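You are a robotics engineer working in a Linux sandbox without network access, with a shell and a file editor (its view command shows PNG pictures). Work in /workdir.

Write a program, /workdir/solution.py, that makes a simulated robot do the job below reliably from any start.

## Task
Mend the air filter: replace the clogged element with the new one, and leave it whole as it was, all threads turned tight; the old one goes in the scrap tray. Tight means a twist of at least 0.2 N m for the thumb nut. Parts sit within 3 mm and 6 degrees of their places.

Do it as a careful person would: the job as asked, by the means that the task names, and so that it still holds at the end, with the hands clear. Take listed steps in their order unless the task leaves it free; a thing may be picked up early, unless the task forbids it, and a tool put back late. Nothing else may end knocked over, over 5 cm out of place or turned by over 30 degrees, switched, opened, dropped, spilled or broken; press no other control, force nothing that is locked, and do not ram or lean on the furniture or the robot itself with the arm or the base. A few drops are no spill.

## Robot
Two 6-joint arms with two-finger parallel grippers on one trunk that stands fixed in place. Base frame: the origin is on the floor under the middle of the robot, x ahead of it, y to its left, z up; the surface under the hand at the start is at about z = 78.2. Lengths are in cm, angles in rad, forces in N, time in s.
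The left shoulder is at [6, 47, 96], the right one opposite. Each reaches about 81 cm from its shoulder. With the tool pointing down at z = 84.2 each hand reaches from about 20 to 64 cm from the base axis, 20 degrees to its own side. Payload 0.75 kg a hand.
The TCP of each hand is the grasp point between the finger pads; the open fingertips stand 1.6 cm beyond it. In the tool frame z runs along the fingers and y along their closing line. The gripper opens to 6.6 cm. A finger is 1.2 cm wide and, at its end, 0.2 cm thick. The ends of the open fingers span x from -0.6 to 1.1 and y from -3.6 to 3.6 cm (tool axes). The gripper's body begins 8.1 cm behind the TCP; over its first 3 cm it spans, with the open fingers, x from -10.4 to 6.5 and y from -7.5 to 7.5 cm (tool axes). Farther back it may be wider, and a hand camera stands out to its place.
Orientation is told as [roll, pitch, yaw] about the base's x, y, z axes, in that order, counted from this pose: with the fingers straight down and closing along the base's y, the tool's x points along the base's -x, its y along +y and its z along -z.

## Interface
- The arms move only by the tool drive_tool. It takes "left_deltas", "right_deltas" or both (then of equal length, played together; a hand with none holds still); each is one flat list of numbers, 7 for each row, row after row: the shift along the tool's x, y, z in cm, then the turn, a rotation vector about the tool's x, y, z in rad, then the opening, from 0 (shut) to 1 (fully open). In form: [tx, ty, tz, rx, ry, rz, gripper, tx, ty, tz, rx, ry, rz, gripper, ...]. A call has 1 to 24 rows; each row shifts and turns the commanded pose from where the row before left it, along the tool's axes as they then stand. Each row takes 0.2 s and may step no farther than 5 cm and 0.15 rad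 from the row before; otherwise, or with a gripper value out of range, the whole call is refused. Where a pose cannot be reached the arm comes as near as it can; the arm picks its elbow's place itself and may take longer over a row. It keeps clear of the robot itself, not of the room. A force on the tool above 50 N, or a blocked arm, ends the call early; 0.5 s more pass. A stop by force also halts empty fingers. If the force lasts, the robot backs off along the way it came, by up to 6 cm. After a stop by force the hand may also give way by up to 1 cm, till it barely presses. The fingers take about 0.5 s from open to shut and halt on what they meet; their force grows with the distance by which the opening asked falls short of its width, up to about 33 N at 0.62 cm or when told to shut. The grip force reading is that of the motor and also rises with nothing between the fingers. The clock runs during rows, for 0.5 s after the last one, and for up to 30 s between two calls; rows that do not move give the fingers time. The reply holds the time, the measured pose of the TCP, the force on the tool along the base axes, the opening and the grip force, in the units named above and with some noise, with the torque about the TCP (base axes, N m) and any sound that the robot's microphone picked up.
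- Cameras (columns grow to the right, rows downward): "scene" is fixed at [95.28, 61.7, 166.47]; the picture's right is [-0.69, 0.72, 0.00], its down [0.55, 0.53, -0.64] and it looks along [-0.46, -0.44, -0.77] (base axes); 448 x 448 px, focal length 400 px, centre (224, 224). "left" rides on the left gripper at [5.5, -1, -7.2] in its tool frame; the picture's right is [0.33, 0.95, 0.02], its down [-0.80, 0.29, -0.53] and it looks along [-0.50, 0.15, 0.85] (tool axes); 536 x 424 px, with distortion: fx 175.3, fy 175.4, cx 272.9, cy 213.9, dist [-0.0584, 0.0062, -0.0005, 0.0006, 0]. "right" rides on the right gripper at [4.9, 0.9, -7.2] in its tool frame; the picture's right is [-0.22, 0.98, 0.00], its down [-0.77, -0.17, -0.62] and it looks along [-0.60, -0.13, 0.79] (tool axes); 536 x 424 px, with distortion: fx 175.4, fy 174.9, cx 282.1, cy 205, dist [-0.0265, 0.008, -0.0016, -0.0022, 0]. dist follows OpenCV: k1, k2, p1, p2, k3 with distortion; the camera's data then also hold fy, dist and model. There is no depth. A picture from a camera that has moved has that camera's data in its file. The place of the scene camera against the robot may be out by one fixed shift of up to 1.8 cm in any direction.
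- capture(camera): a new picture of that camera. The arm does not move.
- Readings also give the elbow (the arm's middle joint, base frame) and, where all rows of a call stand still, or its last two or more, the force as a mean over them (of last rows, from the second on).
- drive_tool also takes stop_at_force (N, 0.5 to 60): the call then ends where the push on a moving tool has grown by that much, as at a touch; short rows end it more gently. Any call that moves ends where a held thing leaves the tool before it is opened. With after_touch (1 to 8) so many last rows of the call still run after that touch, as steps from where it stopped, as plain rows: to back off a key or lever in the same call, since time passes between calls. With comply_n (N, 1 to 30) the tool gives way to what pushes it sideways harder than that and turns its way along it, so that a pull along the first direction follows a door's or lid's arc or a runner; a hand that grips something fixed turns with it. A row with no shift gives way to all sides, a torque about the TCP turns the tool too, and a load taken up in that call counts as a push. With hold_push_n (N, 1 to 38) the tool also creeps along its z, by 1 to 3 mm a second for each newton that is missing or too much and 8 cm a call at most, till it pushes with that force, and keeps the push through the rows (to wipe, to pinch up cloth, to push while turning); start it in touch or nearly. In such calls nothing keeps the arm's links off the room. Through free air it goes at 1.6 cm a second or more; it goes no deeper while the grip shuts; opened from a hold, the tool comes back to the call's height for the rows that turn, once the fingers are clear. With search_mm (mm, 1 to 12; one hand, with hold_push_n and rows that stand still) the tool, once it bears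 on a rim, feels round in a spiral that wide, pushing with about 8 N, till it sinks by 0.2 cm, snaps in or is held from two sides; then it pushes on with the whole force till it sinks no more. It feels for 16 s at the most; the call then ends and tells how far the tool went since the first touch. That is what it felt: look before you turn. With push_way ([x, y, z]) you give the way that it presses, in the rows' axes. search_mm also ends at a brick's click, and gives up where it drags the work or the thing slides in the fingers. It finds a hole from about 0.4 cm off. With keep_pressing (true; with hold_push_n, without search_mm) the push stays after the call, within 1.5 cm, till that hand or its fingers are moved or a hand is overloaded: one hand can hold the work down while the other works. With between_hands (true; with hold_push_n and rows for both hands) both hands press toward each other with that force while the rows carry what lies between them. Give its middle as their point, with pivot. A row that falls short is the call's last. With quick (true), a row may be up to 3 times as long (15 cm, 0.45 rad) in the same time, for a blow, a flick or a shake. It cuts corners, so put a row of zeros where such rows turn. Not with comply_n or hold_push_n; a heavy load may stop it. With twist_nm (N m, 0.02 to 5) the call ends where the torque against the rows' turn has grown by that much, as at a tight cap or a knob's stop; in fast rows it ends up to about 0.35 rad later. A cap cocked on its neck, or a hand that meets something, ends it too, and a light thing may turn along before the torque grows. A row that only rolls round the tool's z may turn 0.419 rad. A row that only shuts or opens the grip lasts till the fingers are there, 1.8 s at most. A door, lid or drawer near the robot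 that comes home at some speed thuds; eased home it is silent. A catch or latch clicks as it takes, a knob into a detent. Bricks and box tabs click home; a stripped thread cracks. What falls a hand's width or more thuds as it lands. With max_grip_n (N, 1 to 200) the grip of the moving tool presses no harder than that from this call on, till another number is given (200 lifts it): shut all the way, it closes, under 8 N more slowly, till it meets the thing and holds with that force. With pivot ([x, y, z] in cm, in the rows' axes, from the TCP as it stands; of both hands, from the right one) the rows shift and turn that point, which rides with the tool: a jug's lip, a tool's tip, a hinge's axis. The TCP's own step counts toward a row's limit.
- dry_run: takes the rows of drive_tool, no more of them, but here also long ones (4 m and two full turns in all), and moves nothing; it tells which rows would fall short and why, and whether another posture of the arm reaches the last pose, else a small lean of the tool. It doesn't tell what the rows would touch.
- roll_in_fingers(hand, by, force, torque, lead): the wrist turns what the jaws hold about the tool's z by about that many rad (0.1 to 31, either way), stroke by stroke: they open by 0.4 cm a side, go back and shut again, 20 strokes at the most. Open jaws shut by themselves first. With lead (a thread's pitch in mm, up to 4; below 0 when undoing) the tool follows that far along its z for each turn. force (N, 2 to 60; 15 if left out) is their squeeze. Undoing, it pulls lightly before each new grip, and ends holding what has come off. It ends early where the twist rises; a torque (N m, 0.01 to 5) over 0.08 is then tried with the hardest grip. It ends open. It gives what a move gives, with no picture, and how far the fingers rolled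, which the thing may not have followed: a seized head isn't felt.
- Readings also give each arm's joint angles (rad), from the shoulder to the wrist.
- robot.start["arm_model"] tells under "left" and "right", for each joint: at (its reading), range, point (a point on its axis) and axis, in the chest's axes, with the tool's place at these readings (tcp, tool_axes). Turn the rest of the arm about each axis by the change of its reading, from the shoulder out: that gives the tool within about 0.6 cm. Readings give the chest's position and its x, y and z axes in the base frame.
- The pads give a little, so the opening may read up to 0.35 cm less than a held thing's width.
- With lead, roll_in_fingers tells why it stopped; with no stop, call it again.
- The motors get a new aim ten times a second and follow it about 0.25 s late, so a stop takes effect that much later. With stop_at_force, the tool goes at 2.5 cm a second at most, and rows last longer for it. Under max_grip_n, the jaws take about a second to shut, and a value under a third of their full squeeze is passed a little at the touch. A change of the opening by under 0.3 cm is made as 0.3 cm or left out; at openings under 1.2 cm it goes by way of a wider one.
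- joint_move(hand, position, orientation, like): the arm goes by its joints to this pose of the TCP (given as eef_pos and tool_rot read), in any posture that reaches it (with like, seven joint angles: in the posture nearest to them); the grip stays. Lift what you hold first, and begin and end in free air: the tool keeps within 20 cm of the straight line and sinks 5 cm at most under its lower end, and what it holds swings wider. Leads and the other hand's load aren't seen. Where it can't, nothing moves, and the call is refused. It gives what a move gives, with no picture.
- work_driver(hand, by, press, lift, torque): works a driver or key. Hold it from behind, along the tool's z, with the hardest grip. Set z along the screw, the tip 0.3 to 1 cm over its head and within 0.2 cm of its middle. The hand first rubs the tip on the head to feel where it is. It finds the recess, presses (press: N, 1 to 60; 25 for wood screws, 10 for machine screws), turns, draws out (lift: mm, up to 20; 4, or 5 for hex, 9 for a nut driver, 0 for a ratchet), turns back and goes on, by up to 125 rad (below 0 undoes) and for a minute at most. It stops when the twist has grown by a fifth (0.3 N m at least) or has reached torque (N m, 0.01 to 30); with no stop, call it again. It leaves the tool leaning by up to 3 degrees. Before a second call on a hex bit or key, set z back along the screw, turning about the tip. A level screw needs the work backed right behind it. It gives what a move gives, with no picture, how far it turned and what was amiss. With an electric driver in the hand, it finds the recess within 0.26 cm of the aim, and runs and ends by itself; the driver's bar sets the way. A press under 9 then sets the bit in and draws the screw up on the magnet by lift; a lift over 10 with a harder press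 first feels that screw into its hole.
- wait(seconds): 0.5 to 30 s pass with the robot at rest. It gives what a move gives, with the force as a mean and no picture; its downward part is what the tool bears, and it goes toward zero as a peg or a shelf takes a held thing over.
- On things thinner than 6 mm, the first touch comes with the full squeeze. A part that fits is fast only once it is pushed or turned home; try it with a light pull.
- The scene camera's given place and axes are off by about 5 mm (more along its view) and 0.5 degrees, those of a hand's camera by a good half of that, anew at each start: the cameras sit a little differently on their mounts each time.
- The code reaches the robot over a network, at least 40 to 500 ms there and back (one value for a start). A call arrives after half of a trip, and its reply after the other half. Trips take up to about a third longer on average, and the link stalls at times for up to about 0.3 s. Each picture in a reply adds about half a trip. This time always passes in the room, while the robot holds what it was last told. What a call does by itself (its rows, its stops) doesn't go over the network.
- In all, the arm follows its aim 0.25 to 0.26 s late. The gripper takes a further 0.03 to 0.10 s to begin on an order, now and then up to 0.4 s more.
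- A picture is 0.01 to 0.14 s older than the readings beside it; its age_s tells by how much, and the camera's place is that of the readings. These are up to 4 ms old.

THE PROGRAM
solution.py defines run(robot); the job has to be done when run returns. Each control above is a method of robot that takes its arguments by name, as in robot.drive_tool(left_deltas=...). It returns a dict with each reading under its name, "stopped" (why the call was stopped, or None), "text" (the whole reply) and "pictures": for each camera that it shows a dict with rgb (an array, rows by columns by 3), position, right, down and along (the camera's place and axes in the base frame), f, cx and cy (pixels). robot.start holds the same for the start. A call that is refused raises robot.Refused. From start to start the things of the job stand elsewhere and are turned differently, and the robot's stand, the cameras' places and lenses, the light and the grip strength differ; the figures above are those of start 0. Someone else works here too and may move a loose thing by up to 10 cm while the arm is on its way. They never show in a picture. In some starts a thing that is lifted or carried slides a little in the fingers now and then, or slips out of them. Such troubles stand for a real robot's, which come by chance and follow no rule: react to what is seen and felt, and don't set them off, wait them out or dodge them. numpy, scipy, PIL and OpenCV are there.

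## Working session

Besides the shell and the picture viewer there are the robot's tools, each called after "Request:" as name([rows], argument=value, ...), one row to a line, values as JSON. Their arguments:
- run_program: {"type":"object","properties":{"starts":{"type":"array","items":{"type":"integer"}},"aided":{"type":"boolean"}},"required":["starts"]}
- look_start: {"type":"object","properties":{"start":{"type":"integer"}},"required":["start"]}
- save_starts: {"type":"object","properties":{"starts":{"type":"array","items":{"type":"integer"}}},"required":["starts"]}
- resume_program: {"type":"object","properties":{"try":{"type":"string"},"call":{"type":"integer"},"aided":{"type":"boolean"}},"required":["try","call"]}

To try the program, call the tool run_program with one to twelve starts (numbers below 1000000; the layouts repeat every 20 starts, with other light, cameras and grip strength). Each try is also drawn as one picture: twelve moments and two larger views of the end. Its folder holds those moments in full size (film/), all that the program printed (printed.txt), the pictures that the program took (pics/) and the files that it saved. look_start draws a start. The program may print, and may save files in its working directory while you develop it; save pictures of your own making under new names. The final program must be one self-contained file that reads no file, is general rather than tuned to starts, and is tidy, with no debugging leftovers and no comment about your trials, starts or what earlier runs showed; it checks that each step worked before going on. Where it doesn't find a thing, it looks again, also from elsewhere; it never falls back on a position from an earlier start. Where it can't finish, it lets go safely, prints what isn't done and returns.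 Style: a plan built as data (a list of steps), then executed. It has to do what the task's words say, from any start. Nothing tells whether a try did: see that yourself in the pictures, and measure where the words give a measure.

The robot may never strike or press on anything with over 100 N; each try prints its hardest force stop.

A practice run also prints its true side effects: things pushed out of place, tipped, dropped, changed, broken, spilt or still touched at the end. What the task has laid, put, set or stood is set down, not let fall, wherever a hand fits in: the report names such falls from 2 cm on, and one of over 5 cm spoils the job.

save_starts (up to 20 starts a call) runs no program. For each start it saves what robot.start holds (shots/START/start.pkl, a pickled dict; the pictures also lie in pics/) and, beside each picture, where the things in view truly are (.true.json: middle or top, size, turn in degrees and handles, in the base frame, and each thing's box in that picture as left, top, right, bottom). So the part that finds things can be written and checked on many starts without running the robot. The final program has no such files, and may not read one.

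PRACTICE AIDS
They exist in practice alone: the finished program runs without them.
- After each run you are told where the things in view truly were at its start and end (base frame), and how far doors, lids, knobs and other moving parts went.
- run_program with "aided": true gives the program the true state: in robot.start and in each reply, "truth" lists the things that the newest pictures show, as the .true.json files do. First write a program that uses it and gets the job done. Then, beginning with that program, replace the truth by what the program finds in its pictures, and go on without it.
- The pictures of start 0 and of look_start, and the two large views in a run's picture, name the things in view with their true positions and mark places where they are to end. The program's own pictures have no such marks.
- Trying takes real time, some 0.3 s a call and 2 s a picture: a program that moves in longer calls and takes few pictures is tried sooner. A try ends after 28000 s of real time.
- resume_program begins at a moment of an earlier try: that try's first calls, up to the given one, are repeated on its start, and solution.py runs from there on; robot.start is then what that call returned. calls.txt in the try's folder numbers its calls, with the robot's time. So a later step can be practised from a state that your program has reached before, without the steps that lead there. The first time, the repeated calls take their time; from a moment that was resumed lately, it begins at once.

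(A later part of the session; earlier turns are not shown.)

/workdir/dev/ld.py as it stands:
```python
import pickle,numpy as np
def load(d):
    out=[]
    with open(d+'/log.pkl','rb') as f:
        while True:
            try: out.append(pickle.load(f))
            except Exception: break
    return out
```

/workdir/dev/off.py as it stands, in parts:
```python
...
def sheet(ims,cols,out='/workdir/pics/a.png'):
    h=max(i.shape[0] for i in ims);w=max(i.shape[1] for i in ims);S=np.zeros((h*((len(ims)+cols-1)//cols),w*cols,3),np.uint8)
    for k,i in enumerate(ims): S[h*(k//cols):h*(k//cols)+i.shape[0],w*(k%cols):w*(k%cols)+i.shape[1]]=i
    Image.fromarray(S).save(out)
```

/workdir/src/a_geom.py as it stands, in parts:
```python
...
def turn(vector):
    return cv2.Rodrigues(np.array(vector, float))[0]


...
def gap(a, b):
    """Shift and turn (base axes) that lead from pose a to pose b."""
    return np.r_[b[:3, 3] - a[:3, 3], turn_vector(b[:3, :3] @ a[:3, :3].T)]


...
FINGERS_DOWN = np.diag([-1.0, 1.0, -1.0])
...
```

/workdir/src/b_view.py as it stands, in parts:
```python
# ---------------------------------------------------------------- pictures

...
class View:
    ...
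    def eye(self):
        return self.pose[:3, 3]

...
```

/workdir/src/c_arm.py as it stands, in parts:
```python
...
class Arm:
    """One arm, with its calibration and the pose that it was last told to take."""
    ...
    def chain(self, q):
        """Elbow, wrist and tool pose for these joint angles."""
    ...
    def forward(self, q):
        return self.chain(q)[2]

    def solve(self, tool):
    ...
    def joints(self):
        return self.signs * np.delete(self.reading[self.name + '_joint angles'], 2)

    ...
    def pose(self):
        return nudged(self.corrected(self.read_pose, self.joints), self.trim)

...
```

```bash
cd /workdir && cat > dev/an6.py <<'EOF'
from off import *
L=load(sys.argv[1]);hand=sys.argv[2];lo,hi=int(sys.argv[3]),int(sys.argv[4]);rb=types.SimpleNamespace(start=L[0][3]);a=Arm(rb,hand);cmd=None
for n,name,kw,r in L:
    if name=='joint_move' and kw['hand']==hand and 'refused' not in r: cmd=pose(kw['position'],Rotation.from_euler('xyz',kw['orientation']).as_matrix()@FINGERS_DOWN);rows=np.zeros((0,7))
    elif name=='drive_tool' and hand+'_deltas' in kw and 'refused' not in r:
        rows=np.reshape(kw[hand+'_deltas'],(-1,7))
        for w in rows: cmd=cmd@pose(w[:3],turn(w[3:6]))
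    else: continue
    a.reading=r
    if lo<=n<=hi: print(n,name[:5],len(rows),'g%.2f'%(rows[-1,6] if len(rows) else 0),'dq',((a.joints-a.solve(cmd))*1000).round(),'dp',gap(cmd,a.read_pose)[:3],'F',r[hand+'_ft_force'],'sp %.2f'%a.joints[5],r['stopped'] or '')
EOF
python3 dev/an6.py runs/009_start25 left 59 228
```

```text
59 joint 0 g0.00 dq [ 6. 10. 15. -2.  0. -5.] dp [-0.05  0.49 -0.85] F [-2.7, 4.6, -1.0] sp 2.70 
60 drive 4 g1.00 dq [ 3.  5.  5.  2. -5. -5.] dp [ 0.06  0.2  -0.4 ] F [0.9, -0.3, 1.9] sp 2.70 
61 drive 2 g1.00 dq [ 1.  7. 19.  2. -5. -6.] dp [-0.22  0.44 -0.87] F [-3.5, 5.9, -0.3] sp 2.70 
62 drive 2 g1.00 dq [ 2.  9. 17.  1. -4. -4.] dp [-0.21  0.44 -0.86] F [-4.4, 5.3, -0.9] sp 2.70 
63 drive 5 g1.00 dq [ 2.  3.  5.  3. -2. -4.] dp [ 0.02  0.21 -0.24] F [0.3, -0.5, 1.8] sp 2.70 
64 drive 2 g1.00 dq [ 2.  5.  5.  0. -1.  2.] dp [-0.    0.2  -0.35] F [0.5, 0.8, 3.1] sp 2.71 
65 drive 4 g0.00 dq [ 4.  6.  5.  3. -1.  2.] dp [ 0.06  0.3  -0.39] F [0.1, 1.2, 3.8] sp 2.71 
67 drive 2 g0.00 dq [ 4.  6.  5.  2. -1.  8.] dp [ 0.06  0.3  -0.39] F [-0.5, 3.3, 3.5] sp 2.68 
69 drive 2 g0.00 dq [4. 6. 5. 2. 1. 7.] dp [ 0.06  0.3  -0.39] F [-2.2, 3.8, 1.5] sp 2.65 
71 drive 2 g0.00 dq [4. 6. 5. 2. 1. 9.] dp [ 0.06  0.3  -0.39] F [-1.8, 3.0, 2.0] sp 2.61 
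73 drive 2 g0.00 dq [ 4.  6.  5.  2.  1. 13.] dp [ 0.06  0.3  -0.39] F [-1.3, 3.4, 1.7] sp 2.56 
75 drive 2 g0.00 dq [4. 6. 5. 2. 1. 7.] dp [ 0.06  0.3  -0.39] F [-2.4, 2.6, 2.6] sp 2.51 
77 drive 19 g0.00 dq [ 4. 11.  7.  2. -4. 18.] dp [ 0.02  0.36 -0.74] F [-0.9, 4.1, -0.9] sp -0.16 
78 drive 19 g0.00 dq [ 5. 15. 12.  0. -1. 11.] dp [-0.09  0.54 -1.07] F [-1.3, 3.1, 3.9] sp -2.69 
80 drive 2 g0.00 dq [ 5. 30. 19.  0. -3. 11.] dp [-0.19  0.69 -1.96] F [-0.1, 1.5, -7.7] sp -2.69 
82 drive 2 g0.00 dq [ 5.  7.  5.  0.  5. 11.] dp [ 0.01  0.45 -0.47] F [1.6, 0.6, 9.1] sp -2.69 
83 drive 4 g0.64 dq [ 5.  7.  5.  2.  1. 11.] dp [ 0.08  0.42 -0.47] F [1.8, -2.8, 1.1] sp -2.69 
85 drive 20 g0.64 dq [ 2. 30.  1.  0. -0. -8.] dp [-0.06  0.22 -1.38] F [3.9, -5.0, -1.2] sp -0.01 
86 drive 20 g0.64 dq [ 2. 28.  5.  0. -3. -6.] dp [-0.07  0.25 -1.39] F [4.0, -5.3, -1.0] sp 2.70 
88 drive 4 g0.00 dq [ 3. 28.  5.  0. -3.  4.] dp [-0.07  0.25 -1.39] F [4.4, -5.5, 0.2] sp 2.71 
90 drive 20 g0.00 dq [ 2. 27. 12.  0.  7. 14.] dp [-0.3   0.54 -1.61] F [-2.0, 3.2, -2.6] sp -0.03 
91 drive 20 g0.00 dq [-0. 28. 16. -1. -3. 17.] dp [-0.34  0.43 -1.75] F [-1.1, 1.4, -6.5] sp -2.69 
93 drive 2 g0.00 dq [-0. 32. 23. -1. -2. 15.] dp [-0.48  0.61 -2.14] F [-3.0, 4.4, -11.3] sp -2.69 
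95 drive 2 g0.00 dq [-0. 11.  6. -1. 11. 15.] dp [-0.29  0.39 -0.67] F [-2.2, 3.8, 6.3] sp -2.69 
96 drive 4 g0.64 dq [-0. 11.  6. -3.  4. 15.] dp [-0.28  0.23 -0.67] F [-1.1, 0.9, 1.4] sp -2.69 
98 drive 20 g0.64 dq [-0. 16.  4. -3.  2. -1.] dp [-0.17  0.17 -0.85] F [-1.3, 2.4, 0.2] sp 0.14 
99 drive 19 g0.64 dq [-0. 16.  2.  0. -4.  2.] dp [-0.08  0.12 -0.82] F [-0.1, 0.0, 1.1] sp 2.71 
100 drive 2 g0.64 dq [ 2. 31. 12. -0. -0. 12.] dp [-0.23  0.46 -1.76] F [0.3, 0.8, -3.6] sp 2.71 
101 drive 2 g0.64 dq [ 4. 37. 12.  2. -0. 17.] dp [-0.13  0.55 -2.03] F [0.3, -0.6, -2.6] sp 2.71 
103 drive 4 g0.00 dq [ 7. 35. 12.  6. -1. 16.] dp [ 0.02  0.65 -1.92] F [0.6, 0.7, -3.3] sp 2.70 
105 drive 20 g0.00 dq [-3. 34. 16. -3. 10. 23.] dp [-0.62  0.51 -1.97] F [-3.0, 3.1, 0.1] sp -0.03 
106 drive 20 g0.00 dq [-0. 34. 15. -1. -7. 21.] dp [-0.29  0.4  -2.02] F [0.0, 0.0, -5.6] sp -2.69 
108 drive 2 g0.00 dq [ -0.  39.  22.  -1. -11.  21.] dp [-0.37  0.48 -2.43] F [-2.5, 3.2, -6.7] sp -2.69 
110 drive 2 g0.00 dq [-0. 18.  5. -1.  2. 21.] dp [-0.18  0.26 -0.96] F [-2.6, 3.0, 0.7] sp -2.69 
111 drive 4 g0.64 dq [-0. 18.  5.  0. -3. 15.] dp [-0.09  0.22 -0.96] F [-1.7, 2.2, 0.4] sp -2.70 
113 drive 20 g0.64 dq [-1. 17.  2. -3. -2.  6.] dp [-0.14  0.03 -0.82] F [-0.2, -0.5, 0.1] sp 0.15 
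114 drive 19 g0.64 dq [ -1.  18.   7.  -2. -11.   6.] dp [-0.13  0.02 -0.97] F [0.4, -2.2, 1.7] sp 2.71 
115 drive 2 g0.64 dq [-2. 36. 14.  2. -8. 15.] dp [-0.35  0.29 -2.01] F [-0.3, 0.3, -2.8] sp 2.71 
117 drive 4 g0.00 dq [ 1. 35. 14.  2. -6. 15.] dp [-0.21  0.42 -1.98] F [0.1, -0.9, -3.2] sp 2.71 
119 drive 20 g0.00 dq [ 1. 35. 19. -2. -8. 22.] dp [-0.34  0.45 -2.13] F [1.7, -2.4, -6.5] sp -0.03 
120 drive 20 g0.00 dq [  7.  36.  18.   2. -13.  26.] dp [-0.01  0.57 -2.18] F [1.9, -0.1, -4.5] sp -2.68 
122 drive 2 g0.00 dq [  8.  40.  26.   4. -22.  24.] dp [ 0.01  0.63 -2.56] F [2.6, 0.8, -7.7] sp -2.69 
124 drive 2 g0.00 dq [  8.  19.  10.   2. -15.  24.] dp [ 0.25  0.38 -1.14] F [2.6, -0.1, 2.5] sp -2.69 
125 drive 4 g0.64 dq [  8.  19.  10.  -2. -15.  24.] dp [ 0.21  0.35 -1.13] F [2.2, -2.3, 1.1] sp -2.69 
127 drive 20 g0.64 dq [ 4. 16.  8.  0. -8. 11.] dp [ 0.06  0.3  -0.94] F [0.1, 1.2, 0.1] sp 0.01 
128 drive 20 g0.64 dq [ 6. 16. 13.  0. -7. 18.] dp [-0.02  0.46 -1.07] F [-1.3, 2.0, 0.5] sp 2.72 
129 drive 2 g0.64 dq [15. 27. 21.  5. -6. 26.] dp [ 0.22  0.96 -1.77] F [-1.8, 5.5, -2.7] sp 2.71 
130 drive 2 g0.64 dq [20. 38. 20.  8. -6. 23.] dp [ 0.45  1.17 -2.27] F [3.6, -0.4, -2.1] sp 2.70 
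131 drive 2 g0.64 dq [26. 39. 14. 11. -9. 19.] dp [ 0.76  1.19 -2.24] F [4.0, 0.5, -4.3] sp 2.69 
132 drive 2 g0.64 dq [ 28.  40.  16.  15. -13.  13.] dp [ 0.97  1.32 -2.35] F [4.7, 0.6, -4.4] sp 2.70 
133 drive 2 g0.64 dq [ 32.  38.  15.  16. -15.  17.] dp [ 1.21  1.32 -2.2 ] F [8.9, -3.1, -3.0] sp 2.71 
134 drive 2 g0.64 dq [ 34.  34.  20.  16. -11.  28.] dp [ 1.21  1.58 -2.13] F [4.6, 2.7, -4.7] sp 2.71 
136 drive 4 g0.00 dq [ -4.  33.  20.  -0. -15.  20.] dp [-0.36  0.31 -2.04] F [-0.7, 0.7, -4.4] sp 2.70 
138 drive 20 g0.00 dq [-14.  38.  25.  -7.  -6.  27.] dp [-1.07  0.18 -2.42] F [-3.1, -1.3, 0.8] sp -0.04 
139 drive 20 g0.00 dq [ -4.  39.  27.  -1. -19.  25.] dp [-0.51  0.33 -2.54] F [-0.9, -0.7, -3.6] sp -2.70 
141 drive 2 g0.00 dq [ -4.  43.  34.  -0. -20.  25.] dp [-0.6   0.53 -2.9 ] F [-0.4, 2.1, -7.0] sp -2.70 
143 drive 2 g0.00 dq [-4. 23. 18. -1. -8. 24.] dp [-0.45  0.28 -1.49] F [0.1, -2.9, -0.1] sp -2.70 
144 drive 4 g0.64 dq [  1.  22.  18.  -3. -19.  24.] dp [-0.18  0.23 -1.51] F [2.5, -4.2, 0.5] sp -2.70 
146 drive 20 g0.64 dq [-17.  16.   6. -14. -15.   9.] dp [-0.85 -0.67 -0.85] F [-1.8, -2.4, 0.8] sp 0.15 
147 drive 19 g0.64 dq [ -0.  16.  10.  -2. -19.  18.] dp [-0.02  0.01 -0.97] F [0.5, -2.0, -0.9] sp 2.72 
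148 drive 2 g0.64 dq [  9.  28.  15.  -3. -20.  30.] dp [ 0.13  0.4  -1.66] F [0.0, 0.1, -4.2] sp 2.71 
149 drive 2 g0.64 dq [ 10.  39.   5.  -1. -21.  34.] dp [ 0.41  0.24 -1.86] F [6.8, -6.6, -3.0] sp 2.71 
150 drive 2 g0.64 dq [ 12.  39.   4.  -1. -23.  36.] dp [ 0.49  0.22 -1.86] F [7.9, -9.1, -2.9] sp 2.70 
152 drive 4 g0.00 dq [  3.  30.   4.   0. -24.  30.] dp [ 0.25 -0.08 -1.43] F [4.9, -5.9, -1.0] sp 2.70 
154 drive 20 g0.00 dq [ 13.  29.  13.   6. -11.  43.] dp [ 0.42  0.66 -1.64] F [3.2, -0.9, 0.9] sp -0.03 
155 drive 20 g0.00 dq [ 10.  29.  15.  -1. -11.  39.] dp [ 0.14  0.58 -1.69] F [-1.9, 3.5, -1.5] sp -2.69 
157 drive 2 g0.00 dq [ 10.  33.  17.  -1. -12.  39.] dp [ 0.06  0.55 -1.94] F [-0.2, 1.6, -2.2] sp -2.69 
159 drive 2 g0.00 dq [  8.  37.  18.  -1. -11.  32.] dp [ 0.01  0.55 -2.16] F [0.2, 1.0, -2.3] sp -2.70 
161 drive 2 g0.00 dq [  6.  17.   5.   2. -10.  27.] dp [ 0.22  0.23 -0.87] F [-0.9, 1.9, 0.2] sp -2.71 
162 drive 2 g0.00 dq [  6.  12.   4.   6. -12.  27.] dp [ 0.36  0.21 -0.61] F [0.9, -0.4, 3.9] sp -2.71 
163 drive 4 g0.64 dq [ 31.   7.  -3.  20. -28.  23.] dp [ 1.71  0.66 -0.19] F [4.8, 0.3, 1.6] sp -2.71 
165 drive 20 g0.64 dq [ -8.  16.   9. -14. -24.  16.] dp [-0.44 -0.55 -1.02] F [-0.8, -3.7, -1.8] sp 0.02 
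166 drive 20 g0.64 dq [ 4. 22. 10.  0. -7. 23.] dp [-0.06  0.32 -1.25] F [-4.0, 4.3, -0.6] sp 2.73 
167 drive 2 g0.64 dq [ 11.  38.  11.  -2. -14.  37.] dp [ 0.22  0.49 -2.07] F [3.8, -1.6, -2.9] sp 2.71 
168 drive 2 g0.64 dq [14. 39. 11. -3. -7. 37.] dp [ 0.23  0.59 -2.09] F [0.3, 1.2, -2.8] sp 2.70 
169 drive 2 g0.64 dq [ 15.  40.  11.  -1. -13.  37.] dp [ 0.4   0.6  -2.11] F [4.4, -2.2, -1.2] sp 2.70 
170 drive 2 g0.64 dq [ 17.  41.   4.   2. -11.  38.] dp [ 0.62  0.55 -1.91] F [5.4, -4.5, -2.5] sp 2.70 
171 drive 2 g0.64 dq [ 19.  37.   3.   3. -13.  39.] dp [ 0.73  0.57 -1.75] F [7.6, -5.8, -0.4] sp 2.70 
172 drive 2 g0.64 dq [ 21.  23.  17.   6. -19.  38.] dp [ 0.66  0.81 -1.5 ] F [1.3, 2.9, -1.3] sp 2.70 
174 drive 4 g0.00 dq [ 29.  23.  15.  15. -13.  36.] dp [ 1.06  1.22 -1.51] F [2.3, 5.0, 0.0] sp 2.70 
176 drive 20 g0.00 dq [33. 27. 16.  9. -5. 39.] dp [ 1.01  1.42 -1.73] F [1.9, 5.2, -1.4] sp -0.04 
177 drive 20 g0.00 dq [ 15.  31.  15.   6. -26.  41.] dp [ 0.61  0.49 -1.83] F [6.3, -4.4, -3.2] sp -2.70 
179 drive 2 g0.00 dq [ 14.  40.  21.   6. -33.  38.] dp [ 0.5   0.51 -2.45] F [5.5, -3.8, -6.3] sp -2.70 
181 drive 2 g0.00 dq [ 14.  20.   5.   4. -24.  36.] dp [ 0.63  0.2  -1.08] F [4.0, -3.8, -0.2] sp -2.70 
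182 drive 4 g0.64 dq [ 14.  20.   5.   8. -28.  36.] dp [ 0.74  0.19 -1.1 ] F [1.5, -1.4, -0.2] sp -2.70 
184 drive 20 g0.64 dq [ -1.  18.   9.  -2. -13.  20.] dp [-0.17 -0.01 -1.04] F [-0.1, -0.9, 0.1] sp 0.17 
185 drive 19 g0.64 dq [ -1.  18.  12.   1. -14.  23.] dp [-0.14  0.11 -1.14] F [-2.7, 2.5, -0.3] sp 2.73 
186 drive 2 g0.64 dq [  7.  39.  21.  -4. -15.  43.] dp [-0.1   0.51 -2.41] F [0.8, 0.2, -3.4] sp 2.72 
187 drive 2 g0.64 dq [  8.  36.  23.  -5. -20.  43.] dp [-0.03  0.47 -2.34] F [2.6, -1.5, -2.2] sp 2.70 
189 drive 4 g0.00 dq [  9.  35.  23.   2. -18.  36.] dp [ 0.13  0.68 -2.31] F [0.3, 2.9, -5.3] sp 2.70 
191 drive 20 g0.00 dq [-8. 36. 25. -4.  1. 44.] dp [-0.85  0.36 -2.33] F [-6.2, 6.4, -0.8] sp -0.04 
192 drive 20 g0.00 dq [  1.  37.  26.  -0. -23.  41.] dp [-0.26  0.32 -2.38] F [0.5, 1.3, -0.4] sp -2.70 
194 drive 2 g0.00 dq [ -1.  41.  32.  -0. -19.  39.] dp [-0.41  0.53 -2.76] F [-2.7, 4.4, -7.7] sp -2.70 
196 drive 2 g0.00 dq [  1.  22.  14.  -2. -11.  37.] dp [-0.22  0.25 -1.39] F [-1.4, 1.2, 1.4] sp -2.70 
197 drive 4 g0.64 dq [  1.  22.  14.   2. -14.  37.] dp [-0.17  0.22 -1.42] F [-3.1, 3.8, -0.6] sp -2.70 
199 drive 20 g0.64 dq [ -1.  19.  11.   2. -22.  25.] dp [ 0.   -0.03 -1.19] F [-0.2, -1.9, 1.1] sp 0.03 
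200 drive 20 g0.64 dq [ -1.  21.  11.   2. -18.  27.] dp [-0.07  0.05 -1.25] F [-0.4, -0.3, 1.4] sp 2.73 
201 drive 2 g0.64 dq [  5.  38.  24.   2. -23.  43.] dp [-0.04  0.46 -2.44] F [1.4, -0.5, -3.3] sp 2.72 
202 drive 2 g0.64 dq [  8.  39.  23.  -0. -21.  45.] dp [ 0.03  0.49 -2.4 ] F [0.6, 0.4, -3.0] sp 2.71 
204 drive 4 g0.00 dq [  9.  39.  22.   2. -21.  45.] dp [ 0.11  0.55 -2.4 ] F [-0.8, 2.0, -3.2] sp 2.71 
206 drive 20 g0.00 dq [-10.  32.  24.  -8. -15.  50.] dp [-0.79  0.04 -2.22] F [-4.5, 2.8, -6.3] sp -0.03 
207 drive 20 g0.00 dq [-12.  35.  25.  -7. -34.  42.] dp [-0.63 -0.3  -2.29] F [-0.5, -1.8, -6.2] sp -2.70 
209 drive 2 g0.00 dq [-12.  39.  33.  -7. -41.  42.] dp [-0.65 -0.26 -2.67] F [-1.3, -3.9, -6.9] sp -2.70 
211 drive 2 g0.00 dq [-12.  20.  16. -10. -38.  40.] dp [-0.49 -0.57 -1.36] F [-0.6, -3.9, -1.2] sp -2.70 
212 drive 4 g0.64 dq [-13.  20.  18.  -8. -36.  40.] dp [-0.54 -0.53 -1.39] F [-0.3, 1.0, -0.2] sp -2.70 
214 drive 20 g0.64 dq [ -1.  22.  12.  -4. -25.  32.] dp [-0.08 -0.11 -1.31] F [0.2, -2.5, 1.0] sp 0.04 
215 drive 20 g0.64 dq [ -1.  22.  14.  -1. -20.  37.] dp [-0.14  0.06 -1.39] F [-3.2, 3.1, 0.1] sp 2.74 
216 drive 2 g0.64 dq [  4.  37.  32.  -0. -29.  50.] dp [-0.19  0.46 -2.6 ] F [-0.1, 0.8, -3.1] sp 2.72 
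217 drive 2 g0.64 dq [  7.  33.  32.  -4. -32.  48.] dp [-0.09  0.46 -2.41] F [-0.1, 1.1, -2.4] sp 2.70 
219 drive 3 g0.64 dq [  7.  38.  32.  -4. -28.  48.] dp [ 0.03  0.27 -2.68] F [0.2, -0.7, -3.1] sp 2.70 
221 drive 20 g0.64 dq [  4.  36.  23.   0. -22.  49.] dp [ 0.08  0.16 -2.28] F [3.0, -2.9, -0.9] sp 0.04 
222 drive 6 g0.64 dq [ -3. -10.  77.   0. -48.  31.] dp [-0.3   0.27 -1.76] F [-4.5, 9.9, -3.0] sp 0.03 
223 drive 8 g0.64 dq [ -3.  16.  19.   0. -22.  31.] dp [-0.23  0.27 -1.28] F [1.3, -0.9, 1.9] sp 0.03 
225 drive 3 g0.64 dq [ -3.  19.  16.   0. -18.  31.] dp [-0.22  0.29 -1.38] F [-0.8, 1.2, 1.6] sp 0.03 
227 drive 3 g0.64 dq [ -3.  19.  13.   0. -16.  31.] dp [-0.24  0.27 -1.4 ] F [-0.8, 1.3, 1.3] sp 0.03 
```

```bash
cd /workdir && sed -n 76,80p runs/009_start25/calls.txt | cut -c1-400; for o in "2 3" "2 4" "3 3" "2 6"; do set -- $o; echo "round $o"; sed "s/cmd=cmd@pose(w\[:3\],turn(w\[3:6\]))/cmd=cmd@pose(w[:3].round($1),turn(w[3:6].round($2)))/" dev/an6.py > dev/an7.py; python3 dev/an7.py runs/009_start25 left 59 228 | egrep "^(78|86|91|99|106|114|155|166|207|215|221|223|227) " | cut -c1-70; done
```

```text
76 105.8 s capture
77 110.7 s drive_tool
78 115.5 s drive_tool
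79 115.9 s capture
80 117.4 s drive_tool
round 2 3
78 drive 19 g0.00 dq [  6.   7.  24.  -2. -15.  10.] dp [-0.13  0.54 -
86 drive 20 g0.64 dq [  2.  20.  18.  -2. -19. -14.] dp [-0.12  0.25 -
91 drive 20 g0.00 dq [ -0.  12.  39.  -3. -30.   3.] dp [-0.42  0.49 -
99 drive 19 g0.64 dq [ -0.   1.  24.  -2. -29. -22.] dp [-0.17  0.15 -
106 drive 20 g0.00 dq [  0.  18.  33.  -3. -24.  -9.] dp [-0.38  0.47 
114 drive 19 g0.64 dq [ -2.   0.  27.  -2. -33. -33.] dp [-0.23  0.05 
155 drive 20 g0.00 dq [  7.  -4.  52.   1. -53. -26.] dp [ 0.    0.64 
166 drive 20 g0.64 dq [  3. -11.  49.   2. -51. -42.] dp [-0.18  0.41 
207 drive 20 g0.00 dq [-15.  -4.  59.  -5. -69. -48.] dp [-0.79 -0.19 
215 drive 20 g0.64 dq [ -2. -18.  50.  -3. -59. -57.] dp [-0.3   0.12 
221 drive 20 g0.64 dq [  4.  -9.  66.  -1. -60. -47.] dp [-0.18  0.44 
223 drive 8 g0.64 dq [ 11.   7.  -4.   3. -31. -49.] dp [ 0.93 -0.2  -
227 drive 3 g0.64 dq [ 12.  10. -10.   2. -25. -48.] dp [ 0.95 -0.21 -
round 2 4
78 drive 19 g0.00 dq [ 5. 14. 14.  0. -1. 10.] dp [-0.13  0.54 -1.05] 
86 drive 20 g0.64 dq [ 1. 28.  7.  1. -4. -9.] dp [-0.11  0.24 -1.4 ] 
91 drive 20 g0.00 dq [-1. 25. 19. -0. -3. 14.] dp [-0.42  0.47 -1.7 ] 
99 drive 19 g0.64 dq [-2. 12.  6.  1. -4. -2.] dp [-0.17  0.16 -0.73] 
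106 drive 20 g0.00 dq [-1. 29. 15. -0. -2. 17.] dp [-0.38  0.46 -1.79]
114 drive 19 g0.64 dq [-2. 12.  7. -1. -6.  1.] dp [-0.22  0.05 -0.74]
155 drive 20 g0.00 dq [ 8. 21. 12. -1. -1. 31.] dp [ 0.01  0.64 -1.28]
166 drive 20 g0.64 dq [ 3. 14.  9.  1.  2. 15.] dp [-0.18  0.4  -0.84]
207 drive 20 g0.00 dq [-15.  24.  15.  -7. -13.  31.] dp [-0.77 -0.24 
215 drive 20 g0.64 dq [-3.  9.  7. -0. -1. 26.] dp [-0.29  0.13 -0.64]
221 drive 20 g0.64 dq [ 2. 27. 10.  2. -1. 38.] dp [-0.05  0.23 -1.52]
223 drive 8 g0.64 dq [-2.  3. 17.  1. -8. 22.] dp [-0.23  0.34 -0.54] 
227 drive 3 g0.64 dq [-2.  5. 13.  1. -3. 22.] dp [-0.23  0.35 -0.66] 
round 3 3
78 drive 19 g0.00 dq [  6.   8.  24.  -2. -16.  10.] dp [-0.09  0.54 -
86 drive 20 g0.64 dq [  3.  21.  17.  -2. -19. -14.] dp [-0.08  0.26 -
91 drive 20 g0.00 dq [  1.  15.  36.  -3. -30.   4.] dp [-0.35  0.45 -
99 drive 19 g0.64 dq [  0.   4.  21.  -2. -30. -21.] dp [-0.08  0.1  -
106 drive 20 g0.00 dq [  1.  23.  33.  -3. -30.  -8.] dp [-0.3   0.42 
114 drive 19 g0.64 dq [ -1.   6.  26.  -2. -38. -32.] dp [-0.14  0.01 
155 drive 20 g0.00 dq [  9.   4.  54.   1. -63. -25.] dp [ 0.12  0.59 
166 drive 20 g0.64 dq [  4.  -3.  50.   2. -61. -42.] dp [-0.06  0.33 
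207 drive 20 g0.00 dq [-13.   6.  70.  -5. -91. -47.] dp [-0.65 -0.24 
215 drive 20 g0.64 dq [ -0.  -6.  59.  -2. -79. -56.] dp [-0.16  0.08 
221 drive 20 g0.64 dq [  6.  -2.  81.  -1. -82. -46.] dp [-0.06  0.39 
223 drive 8 g0.64 dq [ 13.  22.  -5.   3. -45. -48.] dp [ 1.04 -0.25 -
227 drive 3 g0.64 dq [ 13.  26. -14.   3. -38. -48.] dp [ 1.05 -0.28 -
round 2 6
78 drive 19 g0.00 dq [ 5. 14. 13.  0. -1. 11.] dp [-0.13  0.54 -1.05] 
86 drive 20 g0.64 dq [ 1. 28.  6.  1. -4. -7.] dp [-0.11  0.24 -1.4 ] 
91 drive 20 g0.00 dq [-1. 25. 19. -0. -3. 17.] dp [-0.42  0.47 -1.7 ] 
99 drive 19 g0.64 dq [-1. 12.  5.  1. -3.  1.] dp [-0.17  0.16 -0.73] 
106 drive 20 g0.00 dq [-1. 29. 15. -1. -1. 21.] dp [-0.38  0.46 -1.79]
114 drive 19 g0.64 dq [-2. 12.  7. -2. -6.  5.] dp [-0.22  0.05 -0.74]
155 drive 20 g0.00 dq [ 8. 21. 13. -1. -1. 38.] dp [ 0.01  0.64 -1.28]
166 drive 20 g0.64 dq [ 3. 14. 10.  0.  2. 23.] dp [-0.18  0.4  -0.84]
207 drive 20 g0.00 dq [-14.  24.  15.  -8. -13.  41.] dp [-0.77 -0.24 
215 drive 20 g0.64 dq [-3.  9.  7. -1. -1. 36.] dp [-0.29  0.12 -0.64]
221 drive 20 g0.64 dq [ 3. 28. 10.  0. -1. 48.] dp [-0.05  0.23 -1.52]
223 drive 8 g0.64 dq [ -4.   0.  22.   0. -10.  30.] dp [-0.35  0.35 -
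227 drive 3 g0.64 dq [-4.  3. 18.  0. -5. 30.] dp [-0.36  0.36 -0.66] 
```

```bash
cd /workdir && cat > dev/an8.py <<'EOF'
from off import *
def jac(a,q):
    p=a.forward(q);return np.array([gap(p,a.forward(q+1e-5*e))/1e-5 for e in np.eye(6)]).T
for d in sys.argv[1:]:
  L=load(d);rb=types.SimpleNamespace(start=L[0][3]);D=[]
  for hand in ('left','right'):
    a=Arm(rb,hand);k=99
    for n,name,kw,r in L:
        if name=='joint_move' and kw['hand']==hand and 'refused' not in r: cmd=pose(kw['position'],Rotation.from_euler('xyz',kw['orientation']).as_matrix()@FINGERS_DOWN);k=0
        elif name=='drive_tool' and hand+'_deltas' in kw and 'refused' not in r:
            for w in np.reshape(kw[hand+'_deltas'],(-1,7)): cmd=cmd@pose(w[:3].round(2),turn(w[3:6]))
            k+=1
            if r['stopped']: k=99
        else:
            if name=='roll_in_fingers': k=99
            continue
        if k>22 or k==0: continue
        a.reading=r;q=a.joints;J=jac(a,q);tau=-J.T@np.r_[np.array(r[hand+'_ft_force'])/100,r[hand+'_moment']]
        el,wr,t=a.chain(q);rad=np.array([np.cos(q[0]),np.sin(q[0]),0])
        D.append(np.r_[a.solve(cmd)-q,tau,(el-a.shoulder)@rad/30,(wr-el)@rad/30,t[:3,2]@rad,t[:3,0]@rad,J[2,3]/20,J[2,4]/20])
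  D=np.array(D);out=[]
  for j,cols in enumerate(([],[12,13,14],[13,14],[16],[17],[])):
    A=np.c_[D[:,6+j],D[:,cols]];x=np.linalg.lstsq(A,D[:,j],rcond=None)[0]
    out.append('k%.0f %s r%.1f f%.2f'%(1/x[0],(x[1:]*1000).round(1),1000*np.std(A@x-D[:,j]),np.percentile(abs(D[:,6+j]),75)))
  print(d[-11:],len(D),' | '.join(out))
EOF
python3 dev/an8.py runs/009_start25 runs/008_start25 runs/007_start2? runs/006_start17
```

```text
009_start25 99 k96 [] r4.3 f0.39 | k273 [ -4.  -14.5   2. ] r11.6 f1.60 | k263 [-9.6  5.4] r13.8 f2.40 | k11 [683.4] r676.2 f0.19 | k403 [-38.] r11.8 f1.32 | k-4 [] r681.4 f0.09
008_start25 35 k112 [] r4.0 f0.44 | k281 [-25.5  -5.2  26.2] r8.0 f2.83 | k296 [-6.6  0.4] r2.7 f2.31 | k125 [-33.5] r2.3 f0.25 | k376 [0.9] r5.7 f1.65 | k23 [] r5.0 f0.12
007_start20 19 k92 [] r4.0 f0.37 | k-122 [-38.4  -4.3  34.9] r5.5 f0.65 | k279 [-7.8  4.2] r4.7 f2.11 | k54230 [-960.7] r0.8 f0.20 | k7608 [11.2] r4.0 f1.57 | k12 [] r2.1 f0.08
007_start21 19 k222 [] r3.3 f0.35 | k-179 [-49.8   1.2  35.3] r5.6 f1.00 | k276 [-6.5  6.1] r3.8 f2.31 | k1602 [-904.3] r0.8 f0.16 | k-1362 [14.9] r3.6 f1.62 | k13 [] r3.0 f0.09
007_start22 19 k92 [] r3.2 f0.23 | k-201 [-44.9   0.4  33.2] r5.3 f0.80 | k276 [-8.1  6.9] r3.5 f2.31 | k-297 [-839.2] r0.6 f0.10 | k1610 [10.6] r3.0 f1.79 | k12 [] r2.8 f0.08
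007_start23 19 k109 [] r2.8 f0.41 | k-175 [-45.8   1.3  36.2] r4.7 f0.99 | k249 [-8.   3.6] r3.4 f2.25 | k-1256 [-877.9] r0.7 f0.17 | k-2057 [10.9] r3.1 f1.69 | k12 [] r3.4 f0.07
007_start24 19 k109 [] r4.5 f0.27 | k-378 [-43.6  -1.1  37.5] r6.1 f0.77 | k338 [-6.1  0.5] r4.8 f2.19 | k-1245 [-913.2] r0.8 f0.11 | k3374 [10.7] r4.1 f1.55 | k10 [] r3.2 f0.08
007_start25 19 k158 [] r3.8 f0.35 | k-251 [-42.5  -1.5  35.5] r6.6 f0.94 | k278 [-7.7  6.3] r3.2 f2.43 | k480 [-1135.3] r0.7 f0.14 | k-7242 [11.1] r3.4 f1.81 | k13 [] r3.2 f0.08
007_start26 19 k144 [] r3.7 f0.32 | k-162 [-40.8  -2.9  35.3] r6.2 f0.67 | k250 [-7.6  2.8] r3.8 f2.11 | k1495 [-745.8] r0.5 f0.18 | k-1495 [12.2] r3.2 f1.67 | k12 [] r3.5 f0.07
007_start27 19 k107 [] r3.2 f0.21 | k-182 [-44.3   0.1  29.4] r4.9 f1.09 | k338 [-7.4  4. ] r4.2 f2.62 | k1095 [-936.9] r0.8 f0.11 | k5191 [10.2] r3.9 f1.74 | k13 [] r3.3 f0.10
007_start28 19 k142 [] r3.5 f0.33 | k-205 [-53.6   3.3  37.9] r5.7 f0.94 | k252 [-5.6  8.1] r4.0 f2.35 | k463 [-853.1] r0.7 f0.15 | k-1133 [19.1] r3.3 f1.65 | k13 [] r3.0 f0.07
007_start29 19 k159 [] r4.3 f0.41 | k-211 [-44.8  -0.8  36.3] r5.2 f0.81 | k359 [-6.6  2. ] r4.0 f2.37 | k-3040 [-844.6] r0.7 f0.18 | k904 [8.6] r3.3 f1.59 | k11 [] r2.5 f0.07
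006_start17 18 k89 [] r3.6 f0.24 | k-139 [-32.9  -6.4  38.9] r6.2 f0.82 | k238 [-8.3  1.9] r4.2 f2.45 | k741 [-1056.3] r0.8 f0.12 | k-1000 [10.6] r3.2 f1.65 | k13 [] r2.5 f0.09
```

```bash
cd /workdir && cat > dev/pc.py <<'EOF'
from off import *
# pc.py run cols scale calls...
L={n:r for n,name,kw,r in load(sys.argv[1]) if name=='capture'};ims=[]
for n in map(int,sys.argv[4:]):
    n=min(k for k in L if k>=n);im=list(L[n]['pictures'].values())[0]['rgb'];im=cv2.resize(im,None,fx=float(sys.argv[3]),fy=float(sys.argv[3]),interpolation=cv2.INTER_AREA).copy();cv2.putText(im,str(n),(4,16),0,.5,(255,255,0));ims.append(im)
sheet(ims,int(sys.argv[2]))
EOF
python3 dev/pc.py runs/009_start25 4 0.7 104 107 118 121 137 140 261 265
```

```text
(no output)
```

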